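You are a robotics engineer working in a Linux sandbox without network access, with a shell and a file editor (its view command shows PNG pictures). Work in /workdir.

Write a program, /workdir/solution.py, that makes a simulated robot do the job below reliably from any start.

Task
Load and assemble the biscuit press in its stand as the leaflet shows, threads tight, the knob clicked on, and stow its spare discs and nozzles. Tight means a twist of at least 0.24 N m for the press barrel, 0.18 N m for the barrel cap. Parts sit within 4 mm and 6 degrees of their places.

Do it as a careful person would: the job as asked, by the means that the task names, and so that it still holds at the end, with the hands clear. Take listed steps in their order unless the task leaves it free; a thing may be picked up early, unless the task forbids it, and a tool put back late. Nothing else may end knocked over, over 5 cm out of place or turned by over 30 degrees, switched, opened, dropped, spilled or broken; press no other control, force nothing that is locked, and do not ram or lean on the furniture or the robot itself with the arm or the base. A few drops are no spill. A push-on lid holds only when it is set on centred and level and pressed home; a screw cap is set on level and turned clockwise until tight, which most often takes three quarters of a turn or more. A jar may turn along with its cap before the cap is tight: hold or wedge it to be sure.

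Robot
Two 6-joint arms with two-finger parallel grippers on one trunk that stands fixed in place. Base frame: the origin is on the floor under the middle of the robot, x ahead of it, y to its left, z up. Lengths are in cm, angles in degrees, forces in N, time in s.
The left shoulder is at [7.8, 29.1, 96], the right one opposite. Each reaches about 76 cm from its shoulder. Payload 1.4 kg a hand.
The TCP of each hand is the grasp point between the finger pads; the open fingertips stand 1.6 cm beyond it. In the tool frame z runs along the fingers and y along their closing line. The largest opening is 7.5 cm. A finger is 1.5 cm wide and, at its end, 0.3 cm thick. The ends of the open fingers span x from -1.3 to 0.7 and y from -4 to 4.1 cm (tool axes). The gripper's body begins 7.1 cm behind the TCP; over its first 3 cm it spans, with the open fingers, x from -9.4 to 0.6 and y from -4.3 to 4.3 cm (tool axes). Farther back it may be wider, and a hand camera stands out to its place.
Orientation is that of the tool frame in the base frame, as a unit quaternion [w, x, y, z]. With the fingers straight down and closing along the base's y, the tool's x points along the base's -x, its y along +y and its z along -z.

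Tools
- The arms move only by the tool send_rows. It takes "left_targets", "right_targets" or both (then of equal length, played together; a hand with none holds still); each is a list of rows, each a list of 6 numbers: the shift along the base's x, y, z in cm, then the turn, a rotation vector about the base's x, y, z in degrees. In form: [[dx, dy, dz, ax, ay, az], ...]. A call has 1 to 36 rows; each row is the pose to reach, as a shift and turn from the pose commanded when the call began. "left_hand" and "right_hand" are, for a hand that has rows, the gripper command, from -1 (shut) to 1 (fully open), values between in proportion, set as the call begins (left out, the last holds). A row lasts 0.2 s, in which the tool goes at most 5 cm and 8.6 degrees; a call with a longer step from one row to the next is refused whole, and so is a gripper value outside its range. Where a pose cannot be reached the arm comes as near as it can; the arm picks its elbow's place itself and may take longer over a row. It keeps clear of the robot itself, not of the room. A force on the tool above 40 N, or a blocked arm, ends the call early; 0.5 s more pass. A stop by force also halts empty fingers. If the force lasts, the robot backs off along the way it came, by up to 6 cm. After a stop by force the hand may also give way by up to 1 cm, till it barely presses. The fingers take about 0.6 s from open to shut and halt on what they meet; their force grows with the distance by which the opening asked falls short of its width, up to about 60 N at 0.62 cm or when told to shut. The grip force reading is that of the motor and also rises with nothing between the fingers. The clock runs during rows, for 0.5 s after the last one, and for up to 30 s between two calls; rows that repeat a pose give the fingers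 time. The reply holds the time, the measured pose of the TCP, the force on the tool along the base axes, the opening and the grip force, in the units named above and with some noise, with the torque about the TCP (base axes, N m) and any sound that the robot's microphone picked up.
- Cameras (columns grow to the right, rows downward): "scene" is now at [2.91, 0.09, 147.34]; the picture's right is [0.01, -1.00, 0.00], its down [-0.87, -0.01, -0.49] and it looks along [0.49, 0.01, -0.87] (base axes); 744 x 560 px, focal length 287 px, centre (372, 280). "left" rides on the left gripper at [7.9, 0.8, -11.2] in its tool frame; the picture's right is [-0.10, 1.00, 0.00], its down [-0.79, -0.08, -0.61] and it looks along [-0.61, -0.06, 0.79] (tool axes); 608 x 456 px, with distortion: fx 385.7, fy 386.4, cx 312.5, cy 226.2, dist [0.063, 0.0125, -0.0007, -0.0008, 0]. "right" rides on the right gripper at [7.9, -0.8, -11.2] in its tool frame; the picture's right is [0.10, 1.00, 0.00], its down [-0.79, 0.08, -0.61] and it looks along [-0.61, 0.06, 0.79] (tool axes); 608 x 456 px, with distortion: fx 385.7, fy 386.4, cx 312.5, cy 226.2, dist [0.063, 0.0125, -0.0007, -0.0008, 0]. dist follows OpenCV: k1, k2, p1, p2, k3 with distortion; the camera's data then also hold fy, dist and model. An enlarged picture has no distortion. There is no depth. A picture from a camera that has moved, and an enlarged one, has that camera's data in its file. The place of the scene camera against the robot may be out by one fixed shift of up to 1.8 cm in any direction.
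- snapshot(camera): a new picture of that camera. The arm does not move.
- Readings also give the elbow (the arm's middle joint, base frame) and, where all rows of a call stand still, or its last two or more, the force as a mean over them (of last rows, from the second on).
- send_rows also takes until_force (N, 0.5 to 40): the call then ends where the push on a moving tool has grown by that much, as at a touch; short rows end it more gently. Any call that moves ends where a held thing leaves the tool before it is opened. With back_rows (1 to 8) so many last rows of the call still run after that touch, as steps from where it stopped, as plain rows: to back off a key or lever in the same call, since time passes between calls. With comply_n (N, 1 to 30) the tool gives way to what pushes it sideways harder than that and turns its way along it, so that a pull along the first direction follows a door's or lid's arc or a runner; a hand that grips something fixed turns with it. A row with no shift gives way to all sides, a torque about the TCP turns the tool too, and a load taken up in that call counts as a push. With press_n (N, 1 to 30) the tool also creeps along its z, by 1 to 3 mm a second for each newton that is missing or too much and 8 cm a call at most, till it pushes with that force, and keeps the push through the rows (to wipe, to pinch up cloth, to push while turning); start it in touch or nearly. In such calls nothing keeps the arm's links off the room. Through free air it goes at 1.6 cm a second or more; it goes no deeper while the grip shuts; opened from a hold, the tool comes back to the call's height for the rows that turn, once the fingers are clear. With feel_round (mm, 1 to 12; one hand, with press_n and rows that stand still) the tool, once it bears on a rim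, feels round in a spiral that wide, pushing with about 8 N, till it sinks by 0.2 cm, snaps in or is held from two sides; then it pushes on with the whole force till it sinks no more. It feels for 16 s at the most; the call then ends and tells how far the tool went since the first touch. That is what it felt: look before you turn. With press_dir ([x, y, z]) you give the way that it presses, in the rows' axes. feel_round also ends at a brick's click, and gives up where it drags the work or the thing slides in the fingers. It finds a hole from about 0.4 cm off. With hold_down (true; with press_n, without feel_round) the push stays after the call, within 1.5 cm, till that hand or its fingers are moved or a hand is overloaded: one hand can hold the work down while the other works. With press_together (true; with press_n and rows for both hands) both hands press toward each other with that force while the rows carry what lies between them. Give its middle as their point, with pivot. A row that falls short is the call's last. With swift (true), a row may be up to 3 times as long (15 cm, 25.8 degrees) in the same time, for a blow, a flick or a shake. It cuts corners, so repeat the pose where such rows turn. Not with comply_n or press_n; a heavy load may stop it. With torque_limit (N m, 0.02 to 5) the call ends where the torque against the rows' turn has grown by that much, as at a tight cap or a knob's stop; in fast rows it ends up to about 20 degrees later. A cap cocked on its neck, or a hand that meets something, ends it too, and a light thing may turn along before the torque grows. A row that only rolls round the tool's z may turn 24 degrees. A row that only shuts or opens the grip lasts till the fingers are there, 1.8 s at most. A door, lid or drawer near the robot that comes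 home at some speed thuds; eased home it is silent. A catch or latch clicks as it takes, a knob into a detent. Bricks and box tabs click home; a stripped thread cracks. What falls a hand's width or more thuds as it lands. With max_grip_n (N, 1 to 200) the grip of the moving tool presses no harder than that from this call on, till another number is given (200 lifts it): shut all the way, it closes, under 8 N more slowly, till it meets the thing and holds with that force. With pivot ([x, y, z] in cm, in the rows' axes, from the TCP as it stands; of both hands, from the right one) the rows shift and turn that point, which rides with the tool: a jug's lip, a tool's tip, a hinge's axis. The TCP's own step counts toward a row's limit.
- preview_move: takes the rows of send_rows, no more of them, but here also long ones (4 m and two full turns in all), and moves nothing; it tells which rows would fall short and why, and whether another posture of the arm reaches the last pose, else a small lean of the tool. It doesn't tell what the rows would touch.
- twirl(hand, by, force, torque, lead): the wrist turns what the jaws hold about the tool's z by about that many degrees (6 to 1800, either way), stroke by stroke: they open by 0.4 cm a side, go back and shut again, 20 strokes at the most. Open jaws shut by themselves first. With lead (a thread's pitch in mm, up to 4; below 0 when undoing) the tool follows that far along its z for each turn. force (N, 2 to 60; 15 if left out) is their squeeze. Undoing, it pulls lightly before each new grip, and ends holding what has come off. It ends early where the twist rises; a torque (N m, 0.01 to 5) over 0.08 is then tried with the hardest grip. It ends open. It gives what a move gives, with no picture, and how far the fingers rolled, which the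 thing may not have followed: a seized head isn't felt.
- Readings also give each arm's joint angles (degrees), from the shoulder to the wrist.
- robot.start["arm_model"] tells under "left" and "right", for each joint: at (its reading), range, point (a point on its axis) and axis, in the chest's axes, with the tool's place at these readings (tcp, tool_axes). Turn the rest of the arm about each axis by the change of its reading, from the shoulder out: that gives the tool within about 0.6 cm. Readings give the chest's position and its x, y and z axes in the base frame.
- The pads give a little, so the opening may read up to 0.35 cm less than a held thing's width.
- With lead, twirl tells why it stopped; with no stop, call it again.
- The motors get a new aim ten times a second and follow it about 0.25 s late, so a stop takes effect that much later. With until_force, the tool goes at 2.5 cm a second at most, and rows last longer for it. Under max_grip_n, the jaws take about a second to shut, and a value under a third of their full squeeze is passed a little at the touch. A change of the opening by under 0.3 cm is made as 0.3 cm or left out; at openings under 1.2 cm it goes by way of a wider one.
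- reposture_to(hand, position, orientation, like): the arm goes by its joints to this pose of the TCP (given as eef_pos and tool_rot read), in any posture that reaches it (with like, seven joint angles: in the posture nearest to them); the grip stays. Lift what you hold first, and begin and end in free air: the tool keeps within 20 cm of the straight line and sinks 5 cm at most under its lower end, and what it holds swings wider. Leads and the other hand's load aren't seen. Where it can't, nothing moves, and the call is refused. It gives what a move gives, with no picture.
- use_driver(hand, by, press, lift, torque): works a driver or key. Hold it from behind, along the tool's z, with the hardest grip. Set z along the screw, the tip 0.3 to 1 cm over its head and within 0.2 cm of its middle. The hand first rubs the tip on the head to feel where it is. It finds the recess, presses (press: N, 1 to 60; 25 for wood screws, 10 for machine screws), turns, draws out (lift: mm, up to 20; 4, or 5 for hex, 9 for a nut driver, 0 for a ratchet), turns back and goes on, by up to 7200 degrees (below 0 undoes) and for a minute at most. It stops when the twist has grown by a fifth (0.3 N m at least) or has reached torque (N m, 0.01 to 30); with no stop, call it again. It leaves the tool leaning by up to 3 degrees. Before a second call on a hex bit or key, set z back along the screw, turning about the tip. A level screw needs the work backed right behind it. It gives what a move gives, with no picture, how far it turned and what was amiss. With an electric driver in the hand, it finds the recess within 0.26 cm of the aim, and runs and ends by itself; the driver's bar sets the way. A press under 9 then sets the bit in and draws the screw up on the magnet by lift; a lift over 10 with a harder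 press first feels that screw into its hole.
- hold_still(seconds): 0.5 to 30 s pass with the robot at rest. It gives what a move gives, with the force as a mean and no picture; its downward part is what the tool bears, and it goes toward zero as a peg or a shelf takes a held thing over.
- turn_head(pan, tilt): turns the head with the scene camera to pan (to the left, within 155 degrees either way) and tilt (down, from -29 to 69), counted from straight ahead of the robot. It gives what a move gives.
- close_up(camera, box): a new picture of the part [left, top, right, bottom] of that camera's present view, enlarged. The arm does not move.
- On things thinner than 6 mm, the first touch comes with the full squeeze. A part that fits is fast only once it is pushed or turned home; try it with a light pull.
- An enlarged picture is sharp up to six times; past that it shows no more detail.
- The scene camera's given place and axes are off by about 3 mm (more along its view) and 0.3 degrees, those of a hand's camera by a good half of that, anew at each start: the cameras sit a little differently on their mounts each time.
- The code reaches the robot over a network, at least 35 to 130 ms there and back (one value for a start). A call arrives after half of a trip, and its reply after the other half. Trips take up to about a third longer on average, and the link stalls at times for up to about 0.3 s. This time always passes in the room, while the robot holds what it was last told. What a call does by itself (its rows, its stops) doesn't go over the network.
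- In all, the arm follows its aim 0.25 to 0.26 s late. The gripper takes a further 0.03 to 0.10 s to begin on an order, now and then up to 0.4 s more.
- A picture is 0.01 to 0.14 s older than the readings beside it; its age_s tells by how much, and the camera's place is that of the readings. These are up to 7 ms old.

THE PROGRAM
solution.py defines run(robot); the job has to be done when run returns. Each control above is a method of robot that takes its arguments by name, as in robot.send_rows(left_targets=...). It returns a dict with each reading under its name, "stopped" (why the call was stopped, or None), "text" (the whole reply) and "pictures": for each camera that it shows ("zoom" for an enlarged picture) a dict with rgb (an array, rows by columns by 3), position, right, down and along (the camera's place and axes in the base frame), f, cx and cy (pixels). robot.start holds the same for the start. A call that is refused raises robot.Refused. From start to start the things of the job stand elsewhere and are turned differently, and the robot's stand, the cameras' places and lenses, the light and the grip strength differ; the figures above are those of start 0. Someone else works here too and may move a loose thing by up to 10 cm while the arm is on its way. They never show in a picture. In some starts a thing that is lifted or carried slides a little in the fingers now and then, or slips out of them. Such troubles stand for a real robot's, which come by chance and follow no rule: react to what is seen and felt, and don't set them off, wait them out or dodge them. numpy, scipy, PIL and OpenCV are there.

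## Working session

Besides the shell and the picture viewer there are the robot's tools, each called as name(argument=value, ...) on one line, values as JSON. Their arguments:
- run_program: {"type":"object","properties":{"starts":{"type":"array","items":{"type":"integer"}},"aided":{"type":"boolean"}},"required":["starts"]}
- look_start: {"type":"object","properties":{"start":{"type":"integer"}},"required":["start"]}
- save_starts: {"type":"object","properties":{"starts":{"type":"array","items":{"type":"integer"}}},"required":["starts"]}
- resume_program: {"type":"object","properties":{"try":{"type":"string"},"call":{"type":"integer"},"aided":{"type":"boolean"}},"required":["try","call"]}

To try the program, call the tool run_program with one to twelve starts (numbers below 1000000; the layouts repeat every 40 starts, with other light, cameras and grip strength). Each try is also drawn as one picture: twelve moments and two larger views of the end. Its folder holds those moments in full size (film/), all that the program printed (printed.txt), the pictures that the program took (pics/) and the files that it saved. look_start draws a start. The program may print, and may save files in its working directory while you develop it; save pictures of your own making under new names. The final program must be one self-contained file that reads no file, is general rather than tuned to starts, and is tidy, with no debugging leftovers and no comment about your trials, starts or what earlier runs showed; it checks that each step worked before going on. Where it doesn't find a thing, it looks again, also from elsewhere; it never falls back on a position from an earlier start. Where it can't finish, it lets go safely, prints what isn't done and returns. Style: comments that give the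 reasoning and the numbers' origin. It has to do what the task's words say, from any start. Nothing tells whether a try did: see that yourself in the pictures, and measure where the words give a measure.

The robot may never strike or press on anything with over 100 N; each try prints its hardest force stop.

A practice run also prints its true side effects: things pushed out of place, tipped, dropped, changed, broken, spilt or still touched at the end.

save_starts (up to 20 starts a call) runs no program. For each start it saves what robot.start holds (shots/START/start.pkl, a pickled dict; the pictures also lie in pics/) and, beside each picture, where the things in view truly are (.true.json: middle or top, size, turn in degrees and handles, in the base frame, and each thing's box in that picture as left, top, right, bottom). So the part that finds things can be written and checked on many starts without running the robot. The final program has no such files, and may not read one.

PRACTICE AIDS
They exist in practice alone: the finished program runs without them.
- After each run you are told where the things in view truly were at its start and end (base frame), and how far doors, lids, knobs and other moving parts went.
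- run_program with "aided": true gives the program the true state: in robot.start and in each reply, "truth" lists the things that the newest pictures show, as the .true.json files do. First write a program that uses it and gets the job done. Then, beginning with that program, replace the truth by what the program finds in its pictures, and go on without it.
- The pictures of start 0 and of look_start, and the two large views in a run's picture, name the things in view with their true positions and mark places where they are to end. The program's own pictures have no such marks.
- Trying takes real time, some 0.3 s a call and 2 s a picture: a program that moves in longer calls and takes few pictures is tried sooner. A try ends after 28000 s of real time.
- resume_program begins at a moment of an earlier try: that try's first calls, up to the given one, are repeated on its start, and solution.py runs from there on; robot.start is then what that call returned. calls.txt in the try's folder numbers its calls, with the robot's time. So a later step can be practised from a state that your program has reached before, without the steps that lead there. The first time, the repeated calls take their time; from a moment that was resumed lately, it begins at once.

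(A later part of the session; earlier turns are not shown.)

```bash
cd /workdir && ls && wc -l src/* && cat dev/mk.sh && cat src/a_geometry* src/b_shapes*
```

```text
dev
pics
runs
shots
solution.py
src
start0
view
   89 src/a_geometry.py
  111 src/b_shapes.py
  305 src/c_vision.py
  122 src/d_parts.py
  207 src/e_arm.py
  136 src/f_plan.py
   86 src/g_survey.py
  171 src/h_world.py
  164 src/i_handle.py
  140 src/j_job.py
 1531 total
#!/bin/bash
# usage: mk.sh [dev file]  -> solution.py
cd /workdir; cat src/[a-z]_*.py > solution.py
for f in "$@"; do cat $f >> solution.py; done
python3 -c "compile(open('/workdir/solution.py').read(),'s','exec')"
import cv2
import numpy as np
from scipy.linalg import block_diag
from scipy.ndimage import distance_transform_edt
from scipy.spatial import ConvexHull
from scipy.spatial.transform import Rotation

# ---------------------------------------------------------------------------
# Geometry. Lengths are in cm and angles in degrees; a pose is a 4 x 4 matrix.
# ---------------------------------------------------------------------------

X, Y, Z = np.eye(3)
norm = np.linalg.norm


def unit(v):
    return v / (norm(v, axis=-1, keepdims=True) + 1e-12)


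def rot(vector):
    return Rotation.from_rotvec(np.radians(vector)).as_matrix()


def rotvec(R):
    return np.degrees(Rotation.from_matrix(R[:3, :3]).as_rotvec())


def about(axis, degrees):
    """Rotations about the x, y or z axis (0, 1, 2) by an angle or an array of angles."""
    c, s = np.cos(np.radians(degrees)), np.sin(np.radians(degrees))
    i, j = (axis + 1) % 3, (axis + 2) % 3
    R = np.zeros((*np.shape(degrees), 3, 3))
    R[..., axis, axis], R[..., i, i], R[..., j, j], R[..., j, i], R[..., i, j] = 1, c, c, s, -s
    return R


def pose(p=(0, 0, 0), R=np.eye(3)):
    T = np.zeros((*np.broadcast_shapes(np.shape(p)[:-1], R.shape[:-2]), 4, 4))
    T[..., :3, :3], T[..., :3, 3], T[..., 3, 3] = R, p, 1
    return T


def upright(p, yaw=0.0):
    return pose(p, about(2, yaw))


def inv(T):
    return pose(-T[:3, :3].T @ T[:3, 3], T[:3, :3].T)


def apply(T, points):
    points = np.asarray(points, float)
    return points @ np.swapaxes(T[..., :3, :3], -1, -2) + (T[..., None, :3, 3] if T.ndim > 2 else T[:3, 3])


def nudged(T, step):
    """T shifted by step[:3] and turned about its own origin by the rotation vector step[3:]."""
    return pose(T[..., :3, 3] + step[:3], rot(step[3:]) @ T[..., :3, :3])


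def step_between(A, B):
    """The step that nudges pose A into pose B."""
    return np.r_[B[:3, 3] - A[:3, 3], rotvec(B[:3, :3] @ A[:3, :3].T)]


def lifted(T, height):
    return pose(Z * height) @ T


def heading(v):
    return np.degrees(np.arctan2(v[1], v[0]))


def angle(a, b):
    return np.degrees(np.arccos(np.clip(unit(a) @ unit(b), -1, 1)))


def angle_from_down(directions):
    return np.degrees(np.arccos(np.clip(-directions[..., 2], -1, 1)))


def swing(a, b):
    """The least rotation that takes direction a to direction b."""
    return rot(unit(np.cross(a, b)) * angle(a, b))


def wrap(degrees, period=360.0):
    return (degrees + period / 2) % period - period / 2


# ---------------------------------------------------------------------------
# Shapes. A part is a list of solids; a solid is a convex body, perhaps with a
# convex bore through it, and knows the edges that a camera can see of it.
# ---------------------------------------------------------------------------


class Solid:
    def __init__(self, material, planes, corners, bore=None):
        self.material, self.planes, self.corners, self.bore = material, planes, corners, bore
        self.middle = corners.mean(0)
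        self.radius = norm(corners - self.middle, axis=1).max()
        self.lines, self.circles, self.flanks = [], [], []

    def hit(self, origin, rays):
        """Distance along each ray to this solid (inf for a miss) and the face's normal there."""
        enter, leave, face, _ = ray_span(self.planes, origin, rays)
        normal = self.planes[face, :3]
        if self.bore is not None:
            bore_in, bore_out, _, wall = ray_span(self.bore, origin, rays)
            inside = (bore_in < enter) & (enter < bore_out)
            enter = np.where(inside, bore_out, enter)
            normal = np.where(inside[:, None], -self.bore[wall, :3], normal)
        return np.where((enter < leave) & (enter > 0), enter, np.inf), normal


def ray_span(planes, origin, rays):
    """Where rays enter and leave the convex body {x: n.x <= d}, and through which planes."""
    slope = rays @ planes[:, :3].T + 1e-12
    reach = (planes[:, 3] - planes[:, :3] @ origin) / slope
    enter, leave = np.where(slope < 0, reach, -1e9), np.where(slope > 0, reach, 1e9)
    return enter.max(1), leave.min(1), enter.argmax(1), leave.argmin(1)


def block(material, centre, size):
    centre, half = np.array(centre, float), np.array(size) / 2
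    signs = np.array([(i, j, k) for i in (-1, 1) for j in (-1, 1) for k in (-1, 1)])
    planes = np.array([[*(s * a), s * a @ centre + a @ half] for a in np.eye(3) for s in (-1, 1)])
    solid = Solid(material, planes, centre + signs * half)
    solid.lines = [(solid.corners[i], solid.corners[j]) for i in range(8) for j in range(i)
                   if np.abs(signs[i] - signs[j]).sum() == 2]
    return solid


def ring_points(radius, z, count, at=(0, 0), phase=0.0):
    a = np.radians(phase + np.arange(count) * 360 / count)
    return np.c_[at[0] + radius * np.cos(a), at[1] + radius * np.sin(a), np.full(count, float(z))]


def turned(material, z0, z1, r0, r1=None, bore=0.0, at=(0, 0), sides=0, bore_sides=0, edges="bft"):
    """A cylinder or cone about z or, with sides, a prism with r0 from its axis to a flat.
    edges names those worth fitting: b(ottom), f(lank), t(op)."""
    r1 = r0 if r1 is None else r1

    def walls(flats, low, high, scale):
        """Round walls are 24-sided ones that lie just within the solid, so they hide none of its edges."""
        scale = 1 if flats else scale
        n = ring_points(1, scale * (low - high) / (z1 - z0), flats or 24)
        return np.c_[n, scale * low + n[:, :2] @ at + n[:, 2] * z0] / norm(n[0])

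    def corners(count, radius, z):
        return ring_points(radius / np.cos(np.pi / count), z, count, at, 180 / count)

    count = sides or 24
    planes = np.vstack([walls(sides, r0, r1, 0.99), [[0, 0, 1, z1], [0, 0, -1, -z0]]])
    solid = Solid(material, planes, np.vstack([corners(count, r0, z0), corners(count, r1, z1)]),
                  walls(bore_sides, bore, bore, 1) if bore else None)
    for key, z, outer in (("b", z0, r0), ("t", z1, r1)):
        for radius, flats in ((outer, sides), (bore, bore_sides)):
            if key in edges and flats and radius:
                points = corners(flats, radius, z)
                solid.lines += list(zip(points, np.roll(points, 1, 0)))
            elif key in edges and radius:
                solid.circles.append((np.array([*at, z]), radius))
    if "f" in edges and sides:
        solid.lines += list(zip(corners(sides, r0, z0), corners(sides, r1, z1)))
    elif "f" in edges:
        solid.flanks.append((np.array([*at, z0]), r0, z1 - z0, r1))
    return solid


def hull(material, points):
    points = np.array(points, float)
    equations = np.unique(ConvexHull(points).equations.round(6), axis=0)
    return Solid(material, equations * [1, 1, 1, -1], points)


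def edge_samples(solids, eye, spacing):
    """Points along all edges and outlines as seen from eye (in the part's frame), their tangents,
    and whether each lies on a smooth flank."""
    points, tangents, smooth = [], [], []
    for solid in solids:
        lines = [(a, b, False) for a, b in solid.lines]
        for foot, r0, height, r1 in solid.flanks:
            to_eye = eye - foot
            cosine = (r0 + (r1 - r0) * to_eye[2] / height) / norm(to_eye[:2])
            for side in (-1, 1) if abs(cosine) < 1 else ():
                out = rot(Z * (heading(to_eye) + side * np.degrees(np.arccos(cosine)))) @ X
                lines.append((foot + r0 * out, foot + r1 * out + height * Z, True))
        for a, b, flank in lines:
            count = int(norm(b - a) / spacing + 0.5)
            points.append(a + np.outer((np.arange(count) + 0.5) / max(count, 1), b - a))
            tangents.append(np.tile(unit(b - a), (count, 1)))
            smooth += [flank] * count
        for centre, radius in solid.circles:
            out = ring_points(1, 0, max(16, int(2 * np.pi * radius / spacing)))
            points.append(centre + radius * out)
            tangents.append(np.cross(Z, out))
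            smooth += [False] * len(out)
    return np.vstack(points), np.vstack(tangents), np.array(smooth)
```

```bash
cd /workdir && cat src/c_vision*
```

```text
# ---------------------------------------------------------------------------
# Vision. A part's model is projected into a picture and moved until its edges
# lie on edges of the picture that have the right colours on both sides.
# ---------------------------------------------------------------------------

# Hue as (log R/G, log B/G) less that of the table top, which takes out the
# light's and the camera's cast; then the spread along that hue and across it.
HUES = {
    "table": ((0.0, 0.0), 0.05, 0.05),
    "wood": ((0.33, -0.34), 0.13, 0.065),
    "grey": ((0.09, 0.04), 0.07, 0.06),
    "white": ((0.12, 0.01), 0.065, 0.06),
    "glass": ((0.08, 0.04), 0.07, 0.05),
    "steel": ((0.02, 0.0), 0.13, 0.10),
    "teal": ((-0.76, 0.06), 0.27, 0.10),
    "red": ((1.10, -0.05), 0.32, 0.16),
    "dough": ((0.22, -0.52), 0.16, 0.07),
    "yellow": ((0.32, -1.20), 0.35, 0.12),
    "blue": ((-0.26, 0.5), 0.22, 0.14),
}


def camera_pose(shot):
    axes = np.array([shot["right"], shot["down"], shot["along"]]).T
    return pose(shot["position"], Rotation.from_matrix(axes).as_matrix())


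class Picture:
    def __init__(self, shot, table_hue=None, shrink=1):
        self.shot, self.pose = shot, camera_pose(shot)
        self.focal = np.array([shot["f"], shot.get("fy", shot["f"])]) / shrink
        self.centre = np.array([shot["cx"], shot["cy"]]) / shrink - 0.5     # pixel indices count from its middle
        self.dist = np.array(shot.get("dist", np.zeros(5)), float)
        rgb = cv2.resize(np.asarray(shot["rgb"], np.float32), None, fx=1 / shrink, fy=1 / shrink, interpolation=cv2.INTER_AREA)
        self.rgb = cv2.GaussianBlur(rgb, (0, 0), 0.8)
        self.size = np.array(self.rgb.shape[1::-1])
        logs = np.log(self.rgb + 6)
        hue = logs[..., [0, 2]] - logs[..., [1]]
        self.table_hue, table_light = self.balance(hue, logs[..., 1], table_hue)
        self.hue, self.light = hue - self.table_hue, logs[..., 1] - table_light
        self.maps, self.shrunk = {}, {1: self}

    @staticmethod
    def balance(hue, light, guess):
        """Hue and brightness of the table top: the pale green nearest to the guess, or the greenest one."""
        bright = light[::4, ::4] > np.percentile(light[::4, ::4], 90) - 0.8
        hue, light = hue[::4, ::4][bright], light[::4, ::4][bright]
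        if guess is None:
            counts, edges, _ = np.histogram2d(*hue.T, bins=64, range=[(-0.32, 0.32)] * 2)
            counts = cv2.GaussianBlur(counts, (0, 0), 1.5)
            modes = np.argwhere((counts == cv2.dilate(counts, np.ones((5, 5)))) & (counts > 0.06 * counts.max()))
            guess = edges[modes[np.argmin(modes @ (2, 1))]] + 0.005
        for _ in range(4):
            weight = np.exp(-0.5 * ((hue - guess) ** 2).sum(1) / 0.025 ** 2) + 1e-9
            guess = weight @ hue / weight.sum()
        return guess.astype(np.float32), float(weight @ light / weight.sum())

    def coarse(self, body):
        """This picture shrunk until the body is some 50 pixels across, for searching."""
        radius = np.ptp(body.corners, axis=0).max() / 2 * self.focal[0] / norm(body.pose[:3, 3] - self.pose[:3, 3])
        shrink = 4 if radius > 110 else 2 if radius > 45 else 1
        if shrink not in self.shrunk:
            self.shrunk[shrink] = Picture(self.shot, self.table_hue, shrink)
        self.shrunk[shrink].pose = self.pose
        return self.shrunk[shrink]

    def likeness(self, material):
        """How well each pixel's colour suits a material, from 0 to 1."""
        if material not in self.maps:
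            if material == "black":
                like = np.clip((-0.3 - self.light) / 0.3, 0, 1) * (norm(self.hue - (0.17, 0.07), axis=2) < 0.3)
            elif material == "thread":      # white ridges on clear plastic: lighter than all that is near them
                lighter = cv2.GaussianBlur(self.light, (0, 0), 1) - cv2.GaussianBlur(self.light, (0, 0), 9)
                like = np.clip(lighter / 0.1, 0, 1) * (norm(self.hue - HUES["white"][0], axis=2) < 0.15)
            else:
                mean, along, across = HUES[material]
                a = unit(np.array(mean) + 1e-6)
                off = (self.hue - np.float32(mean)) @ np.float32([a / along, [a[1] / across, -a[0] / across]]).T
                like = np.exp(-(off ** 2).sum(2) ** 2 / 16)
                if norm(mean) < 0.2:        # as neutral as the black fingers, but far brighter
                    like *= np.clip((self.light + (1.3 if material == "steel" else 0.9)) / 0.3, 0, 1)
                if material == "white":
                    like *= np.clip(0.7 + self.light * 1.2, 0.7, 1)
            self.maps[material] = like.astype(np.float32)
        return self.maps[material]

    def project(self, points):
        """Pixels of points given in the camera's frame."""
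        x, y = (points[..., :2] / np.maximum(points[..., 2:], 0.5)).T
        k1, k2, p1, p2, k3 = self.dist
        r2 = np.minimum(x * x + y * y, 2)
        scale = 1 + r2 * (k1 + r2 * (k2 + r2 * k3))
        return np.array([x * scale + 2 * p1 * x * y + p2 * (r2 + 2 * x * x),
                         y * scale + 2 * p2 * x * y + p1 * (r2 + 2 * y * y)]).T * self.focal + self.centre

    def pixel(self, points):
        return self.project(apply(inv(self.pose), points))

    def rays(self, pixels):
        """Unit rays through pixels, in the camera's frame."""
        flat = (np.array(pixels, float).reshape(-1, 1, 2) - self.centre) / self.focal
        flat = cv2.undistortPoints(flat, np.eye(3), self.dist)[:, 0]
        return unit(np.c_[flat, np.ones(len(flat))])

    def at_height(self, pixels, z):
        rays = self.rays(pixels) @ self.pose[:3, :3].T
        return self.pose[:3, 3] + rays * (z - self.pose[2, 3]) / np.minimum(rays[:, 2:], -0.05)


def sample(image, pixels):
    pixels = np.ascontiguousarray(pixels, np.float32)
    return cv2.remap(image, pixels, None, cv2.INTER_LINEAR, borderMode=cv2.BORDER_REPLICATE)


def spread(shift, turn):
    """A pose's covariance from standard deviations of its shift (cm) and turn (degrees)."""
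    return np.diag(np.r_[np.ones(3) * shift, np.ones(3) * turn] ** 2)


EXACT = spread(1e-3, 1e-3)


class Body:
    """A shape at a pose. A held one rides with the camera, so the camera's error does not move it."""

    def __init__(self, solids, T, held=False):
        self.solids, self.pose, self.held = solids, T, held
        self.corners = np.vstack([solid.corners for solid in solids])


def cast(placed, rays):
    """For rays from the camera and (solids, pose in the camera's frame) pairs:
    the distance, the pair's index, the material and the normal of the nearest hit."""
    depth, owner = np.full(len(rays), np.inf), np.full(len(rays), -1)
    material, normal = np.full(len(rays), "", "U8"), np.zeros((len(rays), 3))
    for index, (solids, T) in enumerate(placed):
        eye, local = inv(T)[:3, 3], rays @ T[:3, :3]
        for solid in solids:
            to_middle = solid.middle - eye
            near = np.flatnonzero(to_middle @ to_middle - (local @ to_middle) ** 2 < solid.radius ** 2)
            if len(near):
                distance, facing = solid.hit(eye, local[near])
                wins = distance < depth[near]
                near = near[wins]
                depth[near], owner[near], material[near] = distance[wins], index, solid.material
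                normal[near] = facing[wins] @ T[:3, :3].T
    return depth, owner, material, normal


class Outline:
    """The visible edge points of the first placed body, with the material on either side of each."""

    def __init__(self, picture, placed, most=600):
        solids, T = placed[0]
        spacing = max(4 * norm(T[:3, 3]) / picture.focal[0], 0.12)
        points, tangents, smooth = edge_samples(solids, inv(T)[:3, 3], spacing)
        points, tangents = apply(T, points), tangents @ T[:3, :3].T
        pixels = picture.project(points)
        keep = (points[:, 2] > 3) & (pixels > 5).all(1) & (pixels < picture.size - 6).all(1)
        self.framed = keep.mean()
        points, tangents, smooth, pixels = points[keep], tangents[keep], smooth[keep], pixels[keep]
        across = unit(np.cross(points, tangents))
        normals = unit(picture.project(points + 0.01 * across) - pixels)
        along = unit(picture.project(points + 0.01 * tangents) - pixels)
        normals = unit(normals - along * (normals * along).sum(1, keepdims=True))

        # One ray to each point tells whether it is in sight; one to either side what borders on it.
        reach, offset = norm(points, axis=1), 1.6 / picture.focal[0]
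        rays = unit(np.vstack([unit(points) + side * offset * across for side in (-1, 1, 0)]))
        depth, owner, material, facing = (a.reshape(3, len(points), *a.shape[1:]) for a in cast(placed, rays))
        in_sight = depth[2] > reach - 0.08
        covered = (depth[:2] < reach - np.where(owner[:2] == 0, np.where(smooth, 2.0, 0.8), 0.15)).any(0)
        own = (owner[:2] == 0) & (depth[:2] < reach + 0.8)
        crease = ((facing[0] * facing[1]).sum(1) < 0.7) | ~own.all(0) | (material[0] != material[1])
        keep = np.flatnonzero(in_sight & ~covered & own.any(0) & crease)
        self.length = len(keep) * spacing
        keep = keep[np.linspace(0, len(keep) - 1, min(most, len(keep))).astype(int)]
        self.points, self.pixels, self.normals, self.material = points[keep], pixels[keep], normals[keep], material[:2, keep]
        # A mere change of shading is a weaker clue than a change of colour.
        self.weight = np.where(self.material[0] == self.material[1], 0.4, 1.0)

    def colour_match(self, picture, pixels):
        """How well the colours beside the given places (points x trials x 2) suit each edge point."""
        match = np.ones(pixels.shape[:2], np.float32)
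        for first, second in set(zip(*self.material)):
            rows = (self.material[0] == first) & (self.material[1] == second)
            for side, this, other in ((-1, first, second), (1, second, first)):
                beside = pixels[rows] + 2.2 * side * self.normals[rows, None]
                if this and (this, other) != ("glass", "thread"):
                    match[rows] *= 0.15 + 0.85 * sample(picture.likeness(this), beside)
                elif other not in ("steel", "glass"):
                    match[rows] *= 1 - 0.7 * sample(picture.likeness(other), beside)
        return match

    def contrast(self, picture, pixels):
        """Strength of the picture's edge across the outline at the given places; 1 is a faint edge."""
        n = self.normals[:, None]
        t = n[..., ::-1] * (1, -1)
        step = sum(sample(picture.rgb, pixels + 0.7 * n + k * t) - sample(picture.rgb, pixels - 0.7 * n + k * t)
                   for k in (-1.5, 0, 1.5))
        return norm(step, axis=2) / (0.1 * sample(picture.rgb, pixels).mean(2) + 5)

    def candidates(self, picture, window):
        """Up to three edges of the picture along each point's normal: their offsets and merits."""
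        offsets = np.arange(-window, window + 0.1, 0.5)
        pixels = self.pixels[:, None] + offsets[:, None] * self.normals[:, None]
        strength = self.contrast(picture, pixels)
        before, here, after = strength[:, :-2], strength[:, 1:-1], strength[:, 2:]
        merit = ((here > before) & (here >= after)) * here ** 2 / (1 + here ** 2) * self.colour_match(picture, pixels[:, 1:-1])
        exact = offsets[1:-1] + 0.25 * (before - after) / np.minimum(before - 2 * here + after, -1e-6)
        best = np.argsort(-merit, axis=1)[:, :3]
        return np.take_along_axis(exact, best, 1), np.take_along_axis(merit, best, 1)

    def best_shift(self, picture, radius):
        """The shift of the whole outline (pixels) at which it suits the picture best, and how well."""
        shift = np.zeros(2)
        for span, pitch in ((radius, max(2.5, radius / 20)), (2, 1.0)):
            grid = np.arange(-span, span + 0.1, pitch)
            shifts = shift + np.stack(np.meshgrid(grid, grid), -1).reshape(-1, 2)
            pixels = self.pixels[:, None] + shifts
            strength = self.contrast(picture, pixels) ** 2
            merit = self.weight @ (strength / (1 + strength) * self.colour_match(picture, pixels))
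            shift = shifts[np.argmax(merit)]
        return shift, merit.max() / self.weight.sum()


class Fit:
    """The most likely poses of a body and of the camera, given a picture and how sure both were before.
    score: the share of the body's visible outline that the picture bears out; seen: that outline's length in cm;
    framed: the share of the body that lies within the picture."""

    def __init__(self, picture, body, covariance, others, camera_covariance=EXACT):
        self.picture, self.body, self.others, self.start = picture, body, others, (picture.pose, body.pose)
        self.prior = self.information = np.linalg.inv(block_diag(camera_covariance, covariance))
        self.state, self.score, self.seen, self.framed = np.zeros(12), 0.0, 0.0, 0.0

    @property
    def camera(self):
        return nudged(self.start[0], self.state[:6])

    @property
    def camera_covariance(self):
        return np.linalg.inv(self.information)[:6, :6]

    @property
    def pose(self):
        return nudged(self.start[1], self.state[6:])

    def placed(self):
        views = inv(self.camera), inv(self.start[0])
        return [(b.solids, views[b.held] @ T) for b, T in [(self.body, self.pose)] + [(b, b.pose) for b in self.others]]

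    def jacobian(self, picture, P, directions):
        """Pixels that each point moves along its direction for a unit change of the state."""
        R = self.camera[:3, :3]
        pull = picture.focal[0] / P[:, 2:] * np.c_[directions, -(directions * P[:, :2]).sum(1) / P[:, 2]]
        arms = P, P - apply(inv(self.camera), self.pose[:3, 3])
        camera, body = (np.c_[pull @ R.T, np.radians(np.cross(arm, pull) @ R.T)] for arm in arms)
        return np.c_[-camera, body]

    def slide(self, reach):
        """Slides the whole outline up to reach (cm) across the picture to where it suits best."""
        picture = self.picture.coarse(self.body)
        outline = Outline(picture, self.placed(), 110)
        if len(outline.points) >= 8:
            shift, self.score = outline.best_shift(picture, reach * picture.focal[0] / outline.points[:, 2].mean())
            J = np.array([self.jacobian(picture, outline.points, np.tile(d, (len(outline.points), 1))).mean(0) for d in np.eye(2)])
            self.state += np.linalg.solve(self.prior + J.T @ J, J.T @ shift - self.prior @ self.state)
        return self

    def refine(self):
        coarse = self.picture.coarse(self.body)
        for picture, window, widths in ((coarse, 8, (4, 3, 2, 1.5)), (coarse, 4, (2, 1.5, 1)),
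                                        (self.picture, 6, (3, 2, 1.5, 1)), (self.picture, 3, (1, 0.7, 0.7, 0.6))):
            outline = Outline(picture, self.placed())
            self.score, self.seen, self.framed = 0.0, outline.length, outline.framed
            if len(outline.points) < 8:
                break
            J, change = self.jacobian(picture, outline.points, outline.normals), np.zeros(12)
            offsets, merits = outline.candidates(picture, window)
            for width in widths:
                vote = merits * np.exp(-0.5 * ((offsets - (J @ change)[:, None]) / width) ** 2)
                share = vote / (vote.sum(1, keepdims=True) + 0.15)
                trust = share.sum(1) * outline.weight / max(width, 1.0) ** 2
                target = (share * offsets).sum(1) / (share.sum(1) + 1e-9)
                self.information = self.prior + J.T @ (J * trust[:, None])
                change = np.linalg.solve(self.information, J.T @ (trust * target) - self.prior @ self.state)
            self.state += change
            support = (merits * (np.abs(offsets - (J @ change)[:, None]) < 1.3)).max(1)
            self.score = support @ outline.weight / outline.weight.sum()
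        self.score *= np.sqrt(self.colour_share(0))
        return self

    def colour_share(self, index):
        """How well the colours suit the body within its outline (index 0), or bare table around it (index -1)."""
        placed = self.placed()
        pixels = self.picture.project(apply(placed[0][1], self.body.corners))
        margin = 0.2 * np.ptp(pixels, axis=0) * (index < 0)
        low, high = np.clip([pixels.min(0) - margin, pixels.max(0) + margin], 0, self.picture.size - 1)
        grid = np.stack(np.meshgrid(*np.linspace(low, high, 22).T), -1).reshape(-1, 2)
        _, owner, material, _ = cast(placed, self.picture.rays(grid))
        like = [sample(self.picture.likeness(m or "table"), grid[None, (owner == index) & (material == m)])[0]
                for m in set(material[owner == index]) - {"glass", "thread"}]
        return np.concatenate(like + [np.full(12, 0.6)]).mean()     # a few pixels alone tell little
```

```bash
cd /workdir && cat src/d_parts*
```

```text
# ---------------------------------------------------------------------------
# The things of the job. Sizes are measured from enlarged camera pictures. A
# part's z axis points up as it sits in the press; its origin is at its foot.
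# ---------------------------------------------------------------------------

BOARD = 2.2     # the stand's top face, above the table
SOCKET, SLOTS, PEGS = (-5.8, 0), ((2.5, 2.4), (2.5, -2.4)), ((8.3, 2.4), (8.3, -2.4))
PEDESTAL, BLOCK_SLOTS = (-3.8, 0), ((3.5, 2.2), (3.5, -2.2))
DISC_RADIUS = 2.2


def slot_walls(x, y, floor):
    return [wall for side in (-1, 1) for wall in (
        block("wood", (x, y + side * 0.55, floor + 0.8), (5.4, 0.4, 1.6)),
        block("wood", (x + side * 2.465, y, floor + 0.8), (0.47, 0.7, 1.6)))]


def stand_solids():
    hexagon = dict(bore=2.87, at=SOCKET, sides=6, bore_sides=6)
    solids = [block("wood", (0, 0, BOARD - 0.9), (20.96, 9.5, 1.8)),
              turned("wood", BOARD, BOARD + 0.6, 3.52, edges="b", **hexagon),
              turned("grey", BOARD + 0.6, BOARD + 0.62, 3.52, edges="t", **hexagon)]
    for slot, peg in zip(SLOTS, PEGS):
        solids += slot_walls(*slot, BOARD) + [turned("wood", BOARD, BOARD + 0.8, 0.83, at=peg),
                                              turned("wood", BOARD + 0.8, BOARD + 1.17, 0.83, 0.55, at=peg, edges="ft")]
    return solids


def block_solids():
    return [block("wood", (0, 0, 0.6), (14, 8, 1.2)), turned("wood", 1.2, 2.2, 1.3, at=PEDESTAL, edges=""),
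            *slot_walls(*BLOCK_SLOTS[0], 1.2), *slot_walls(*BLOCK_SLOTS[1], 1.2)]


def finger_solids(opening):
    """Both fingers and the gripper's body, in the tool frame. A finger is a tapering plate,
    given by z, front edge, back edge and thickness of five sections."""
    sections = ((1.6, 0.68, -0.69, 0.15), (-1.09, 0.57, -2.68, 0.74), (-2.56, 0.72, -3.56, 1.16),
                (-4.52, 0.7, -4.77, 2.01), (-6.2, 0.7, -6.5, 2.4))
    solids = [block("black", (-4.3, 0, -9), (10.4, 18, 5.8))]
    solids[0].lines = []
    for side in (-1, 1):
        corners = np.array([[(x, side * (opening / 2 + 0.04 + y), z) for x, y in ((front, thick), (back, 0), (front, 0), (back, 0.5 * thick))]
                            for z, front, back, thick in sections])
        for k in range(4):
            solids.append(hull("black", corners[k:k + 2].reshape(-1, 3)))
            # The edges that stand out against the table as the hand's camera sees them.
            solids[-1].lines = [corners[k:k + 2, 0]] * (k < 3) + [corners[k:k + 2, 1]] * (k < 2) + [corners[0, 1:3]] * (k == 0)
    return solids


class Part(Body):
    """colour: the material to search for, and mark: its height on the part.
    grip: height on the axis that the pads close on; reach: how far the fingertips go past that point.
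    width: the opening there; squeeze: the grip force in N; give: how much less the opening may read.
    period: the turn about z after which the part looks the same (0 if it is round)."""

    def __init__(self, name, solids, colour, mark, grip=0.0, reach=0.0, width=0.0, squeeze=25, give=0.38, period=0, two_sided=False):
        super().__init__(solids, None)
        self.name, self.colour, self.mark, self.period, self.two_sided = name, colour, mark, period, two_sided
        self.grip, self.reach, self.width, self.squeeze, self.give = grip, reach, width, squeeze, give
        self.height, self.radius = self.corners[:, 2].max(), norm(self.corners[:, :2], axis=1).max()
        self.laid_out = pose()      # how it lies on the table at the start
        self.seat = None            # its pose in the stand's frame, once it is in place

    @property
    def middle(self):
        return apply(self.pose, Z * self.height / 2)

    @property
    def tilt(self):
        return angle(self.pose[:3, 2], Z)


def make_parts():
    def disc(colour):
        return Part(f"{colour} disc", [turned(colour, 0, 0.4, DISC_RADIUS - 0.02)], colour, 0.4, 0.2, 0.2, 4.4, two_sided=True)

    def nozzle(name):
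        return Part(name, [turned("steel", 0, 1.29, 1.25, edges="bf"), turned("steel", 1.29, 3.8, 1.25, 0.55, bore=0.44, edges="ft"),
                           turned("black", 3.7, 3.78, 0.44, edges="")], "steel", 2.6, 0.9, 0.55, 2.5)

    parts = [
        Part("stand", stand_solids(), "wood", BOARD, period=360),
        Part("drying block", block_solids(), "wood", 1.2, period=360),
        Part("saucer", [turned("white", 0, 1.1, 2.8, 4.2, bore=2.6, edges="t")], "white", 0.8),
        Part("ring", [turned("teal", 0, 0.4, 2.8, bore=1.8, sides=6), turned("teal", 0.4, 1.6, 2.8, bore=2.3, sides=6)],
             "teal", 1.2, 1.3, 0.35, 5.6, period=60),
        Part("cap", [turned("teal", 0, 1.5, 2.7, bore=0.48)], "teal", 1.2, 0.9, 0.6, 5.4),
        Part("barrel", [turned("glass", 0.01, 9.99, 2.2, bore=2.0, edges="f"), turned("teal", 1.3, 2.0, 2.23, bore=2.15, edges="bt"),
                        *(turned("thread", z, z + 0.57, 2.25, bore=2.16, edges="bt") for z in (0, 9.43))],
             "teal", 1.65, 8.6, 1.0, 4.4),
        # Soft food keeps a dent from about 7 N on.
        Part("dough", [turned("dough", 0, 5, 1.75)], "dough", 3.5, 4.4, 0.6, 3.5, squeeze=3, give=1.0, two_sided=True),
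        Part("plunger", [turned("white", 0, 0.67, 1.9), turned("steel", 0.67, 9.07, 0.4),
                         turned("steel", 9.07, 9.2, 0.4, 0.28, edges="t")], "white", 0.6, 8.0, 1.2, 0.8),
        Part("knob", [turned("white", 0, 1.57, 1.0, 1.1, edges="bf"), turned("white", 1.57, 2.55, 1.8),
                      turned("white", 2.55, 2.9, 1.8, 1.55, edges="ft")], "white", 2.5, 2.1, 0.8, 3.6),
        disc("red"), disc("blue"), disc("yellow"), nozzle("first nozzle"), nozzle("second nozzle")]
    parts = {part.name: part for part in parts}
    parts["barrel"].laid_out, parts["dough"].laid_out = resting_poses(parts["barrel"])[1], pose(0.4 * Z)
    for name in ("saucer", "red disc", "blue disc", "yellow disc"):     # found by way of the dough and the drying block
        parts[name].laid_out = None
    return parts


def on_edge(x, y, floor):
    """A disc standing in a slot that runs along x."""
    return pose((x, y + 0.2, floor + DISC_RADIUS), about(0, 90))


def resting_poses(part):
    """The ways a round part can lie on a flat top at the origin: one for each long edge of its profile."""
    radii = part.corners[:, 0] if part.period else norm(part.corners[:, :2], axis=1)
    profile = np.c_[np.r_[radii, -radii], np.tile(part.corners[:, 2], 2)].round(3)
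    outline, poses = ConvexHull(profile), []
    for (a, b), (out, up, offset) in zip(outline.simplices, outline.equations):
        if out > -1e-6 and norm(profile[a] - profile[b]) > 0.9 and not (part.two_sided and up > 0.99):
            R = about(1, np.degrees(np.arctan2(out, -up)))
            if all(angle(R[:, 2], T[:3, 2]) > 8 for T in poses):
                poses.append(pose((-R[0, 2] * part.mark, 0, -offset), R))
    return sorted(poses, key=lambda T: -T[2, 2])
```

```bash
cd /workdir && cat src/e_arm*
```

```text
# ---------------------------------------------------------------------------
# Arms. Moves are planned in joint angles, because the joints' friction and the
# errors of their readings both belong to single joints.
# ---------------------------------------------------------------------------

# Link lengths and joint ranges as robot.start["arm_model"] gives them.
UPPER_ARM, FOREARM, WRIST, HAND = 26.4, np.array([24.5, 0, 6]), 7.4, np.array([4.4, 0, 16.63])
LOWEST = np.array([-148, -88, 2, -88, 2, -118.0])
HIGHEST = np.array([173, 118, 175, 88, 178, 118.0])
DOWN = np.diag([-1.0, 1, -1])
PARKED = np.array([-45, 0, 95, 80, 90, 0.0])    # swung outward, clear of the head camera's view of the table
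# Friction makes each joint stop this many degrees short of its aim, moving up and moving down.
DRAG = np.array([[0.35, 1.55, 0.75, 1.2, 1.05, 0.85], [0.35, 1.75, 1.45, 1.15, 1.05, 0.85]])
STIFFNESS = np.array([1.4, 1.4, 1.4, 0.42, 0.175, 0.175])       # N m for each degree that a joint trails its aim
FULL_OPENING = 7.5
TIP = np.array([0, 0, 1.6])     # midway between the fingertips' ends, in the tool frame


class Failure(Exception):
    """A step did not work out."""


class Link:
    """The robot, with its latest readings at hand."""

    def __init__(self, robot):
        self.robot, self.reading = robot, dict(robot.start)

    def call(self, control, **arguments):
        try:
            reply = getattr(self.robot, control)(**arguments)
        except self.robot.Refused as refusal:
            raise Failure(f"the robot refused a call: {refusal}") from refusal
        self.reading.update(reply)
        return reply


class Arm:
    def __init__(self, link, name):
        self.link, self.name, self.side = link, name, 1 if name == "right" else -1
        self.base = np.array(link.reading["chest position"]) + (6, -30 * self.side, 0)
        self.aim, self.drag = self.joints, DRAG.copy()
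        shot, q = link.reading["pictures"][name], self.read("tool_rot")
        self.mount = inv(pose(self.read("eef_pos"), Rotation.from_quat(np.roll(q, -1)).as_matrix())) @ camera_pose(shot)
        self.mount_doubt = spread(0.16, 0.15)
        # What the readings miss: an offset for each joint, a shift of the whole arm against the
        # head camera, and a small remainder that holds only near the posture of the last picture.
        self.error = np.zeros(15)
        self.doubt = np.diag(np.r_[[2.5] * 6, [1.0] * 3, [0.15] * 3, [0.3] * 3] ** 2)
        self.looked_from = self.joints
        self.calibrated = False
        self.load, self.hold = None, None       # the part in the hand, and its pose in the tool frame

    def read(self, key):
        return np.array(self.link.reading[f"{self.name}_{key}"], float)

    @property
    def joints(self):
        return np.delete(self.read("joint angles"), 2)

    @property
    def opening(self):
        return float(self.read("opening"))

    def chain(self, q):
        """Elbow, wrist and tool pose for joint angles (or an array of them), taken at face value."""
        q0, q1, q2, q3, q4, q5 = np.moveaxis(q, -1, 0)
        turret = about(2, self.side * q0)
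        elbow = self.base + turret @ (2 * X) + turret @ about(1, q1) @ (UPPER_ARM * Z)
        wrist = elbow + turret @ about(1, q1 + q2 - 90) @ FOREARM
        pitch = turret @ about(1, q1 + q2 + q3 - 180)
        R = pitch @ about(0, self.side * (90 - q4)) @ about(2, -self.side * q5) @ DOWN
        return elbow, wrist, pose(wrist - pitch @ (WRIST * Z) + R @ HAND, R)

    def tool(self, q=None, error=None):
        """Where the tool truly is at these readings."""
        q, error = self.joints if q is None else q, self.error if error is None else error
        return nudged(self.chain(q + error[:6])[2], np.r_[error[6:9], 0, 0, 0] + error[9:])

    def solve(self, T):
        """The readings at which the tool truly is at T (NaN out of reach); undoes tool()."""
        T = nudged(T, -np.r_[self.error[6:9], 0, 0, 0] - self.error[9:])
        x, y, z = np.moveaxis(T[..., :3, 3] - T[..., :3, :3] @ HAND - self.base, -1, 0)
        azimuth = np.degrees(np.arctan2(y, x))
        M = about(2, -azimuth) @ T[..., :3, :3] @ DOWN
        pitch, roll = np.arctan2(M[..., 0, 2], M[..., 2, 2]), np.arctan2(M[..., 1, 0], M[..., 1, 1])
        out, up = np.hypot(x, y) - 2 + WRIST * np.sin(pitch), z + WRIST * np.cos(pitch)
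        span, forearm = np.hypot(out, up), norm(FOREARM)
        with np.errstate(invalid="ignore"):
            q1 = np.arctan2(out, up) - np.arccos((UPPER_ARM ** 2 + span ** 2 - forearm ** 2) / (2 * UPPER_ARM * span))
            q2 = np.arccos((span ** 2 - UPPER_ARM ** 2 - forearm ** 2) / (2 * UPPER_ARM * forearm))
        q2 = q2 + np.arctan2(FOREARM[2], FOREARM[0])
        q4 = np.pi / 2 + self.side * np.arcsin(np.clip(M[..., 1, 2], -1, 1))
        q = [self.side * np.radians(azimuth), q1, q2, pitch + np.pi - q1 - q2, q4, -self.side * roll]
        return np.degrees(np.stack(q, -1)) - self.error[:6]

    # -- learning the errors from pictures --

    def camera(self):
        """The hand camera's pose, its covariance, and how the pose depends on the errors."""
        kept = np.exp(-norm((self.joints - self.looked_from) / (40, 40, 40, 60, 60, 120)))
        fade = np.r_[np.ones(9), np.full(6, kept)]
        self.error, self.doubt = self.error * fade, self.doubt * np.outer(fade, fade)
        self.doubt[9:, 9:] += spread(0.15, 0.3) * (1 - kept ** 2) + spread(0.02, 0.04)
        self.looked_from = self.joints
        T = self.tool() @ self.mount
        H = np.array([step_between(T, self.tool(error=self.error + 0.01 * e) @ self.mount) for e in np.eye(15)]).T * 100
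        return T, H @ self.doubt @ H.T, H

    def learn(self, expected, found, found_covariance):
        T, covariance, H = expected
        gain = self.doubt @ H.T @ np.linalg.inv(covariance)
        self.error = self.error + gain @ step_between(T, found)
        self.doubt = self.doubt - gain @ (covariance - found_covariance) @ gain.T

    # -- moving --

    def play(self, aims, opening=None, **options):
        """Sends joint aims as rows, with more rows between them where a step would be too long."""
        if opening is not None:
            options[f"{self.name}_hand"] = float(np.clip(2 * opening / FULL_OPENING - 1, -1, 1))
        rows, last = [], self.aim
        for aim in aims:
            tenths = self.chain(np.linspace(last, aim, 11))[2]
            steps = np.array([step_between(a, b) for a, b in zip(tenths, tenths[1:])]) * 10
            count = int(max(norm(steps[:, :3], axis=1).max() / 4.5, norm(steps[:, 3:], axis=1).max() / 8)) + 1
            rows += list(np.linspace(last, aim, count + 1)[1:])
            last = aim
        for first in range(0, len(rows), 36):
            start, batch = self.chain(self.aim)[2], np.array(rows[first:first + 36])
            targets = [step_between(start, T).tolist() for T in self.chain(batch)[2]]
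            reply = self.link.call("send_rows", **{f"{self.name}_targets": targets}, **options)
            self.aim = batch[-1]
            if reply["stopped"]:
                self.aim = self.joints      # after a stop the robot takes the measured pose as the commanded one
                raise Failure(f"the {self.name} arm was stopped: {reply['stopped']}")
        return reply

    def lead(self, direction):
        """How far ahead of the joints the aim has to be for them to move that way."""
        return np.where(direction > 0, self.drag[0], self.drag[1]) * np.sign(direction)

    def rest(self, q):
        """The aim in the middle of the friction's dead band, where the joints stick firmly at q."""
        return q + (self.drag[0] - self.drag[1]) / 2

    def strain(self, q, force):
        """How far the aim has to lie beyond the joint angles q for the TCP to push with a force."""
        levers = np.degrees(self.chain(q + 0.01 * np.eye(6))[2][:, :3, 3] - self.chain(q)[2][:3, 3])       # in metres
        return levers @ force / STIFFNESS

    def bear_down(self, path, force):
        """Takes the joints from the first point of a path through the others, pushing straight down, and keeps the push."""
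        aims = [q + self.lead(np.sign(q - before)) + self.strain(q, -force * Z) for before, q in zip(path, path[1:])]
        return self.play(aims + aims[-1:] * 2)

    def follow(self, path, free=True, **options):
        """Takes the joints through a path, each led by its drag in the direction that it moves.
        Where the way is free, what the joints miss at its end corrects the drag for the next move."""
        aims, at, way = [], self.joints, np.zeros(6)
        for q in path:
            moving = np.abs(q - at) > 0.06
            way = np.where(moving, np.sign(q - at), way)
            lead = np.where(way == 0, self.rest(np.zeros(6)), self.lead(way))
            if not aims:
                aims.append(at + lead)
            at = np.where(moving, q, at)
            aims.append(at + lead)
        reply = self.play(aims + [aims[-1]] * 2 + [self.rest(at)], **options)
        if free:
            short = np.clip((at - self.joints) * way, -0.4, 0.4)
            self.drag = np.clip(self.drag + 0.6 * short * np.array([way > 0, way < 0]), 0.4 * DRAG, 1.3 * DRAG + 0.3)
        return reply

    def line(self, T, pitch=1.5, **options):
        """Takes the tool straight to T, by pitch (cm) a row."""
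        start = self.tool()
        step = step_between(start, T)
        count = int(max(norm(step[:3]) / pitch, norm(step[3:]) / 5)) + 1
        path = self.solve(np.array([nudged(start, step * (k + 1) / count) for k in range(count)]))
        if np.isnan(path).any():
            raise Failure(f"the {self.name} arm cannot reach that far")
        return self.follow(path, **options)

    def by_wrist(self, q, point, goal):
        """q with the two wrist joints changed so that a point of the tool comes over goal."""
        def place(joints):
            return apply(self.tool(joints), point)[:2]
        J = np.array([place(q + e) - place(q) for e in np.eye(6)[3:5]]).T
        return q + np.r_[0, 0, 0, np.linalg.solve(J.T @ J + 0.002 * np.eye(2), J.T @ (goal[:2] - place(q))), 0]

    def settle(self, T, point=TIP, tolerance=(0.06, 0.12)):
        """Creeps up on T until a point of the tool is within tolerance, sideways and in height. The big joints
        move in jerks of a millimetre or two, so the last bit is left to the wrist."""
        goal = apply(T, point)
        for _ in range(7):
            miss = goal - apply(self.tool(), point)
            if norm(miss[:2]) > 0.3 or abs(miss[2]) > tolerance[1] or norm(step_between(self.tool(), T)[3:]) > 1.2:
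                self.line(T)
            elif norm(miss[:2]) > tolerance[0]:
                self.follow([self.by_wrist(self.joints, point, goal)])
            else:
                break

    def set_fingers(self, opening, force=200):
        self.play([self.aim] * (7 if opening == 0 else 3), opening, max_grip_n=force)
```

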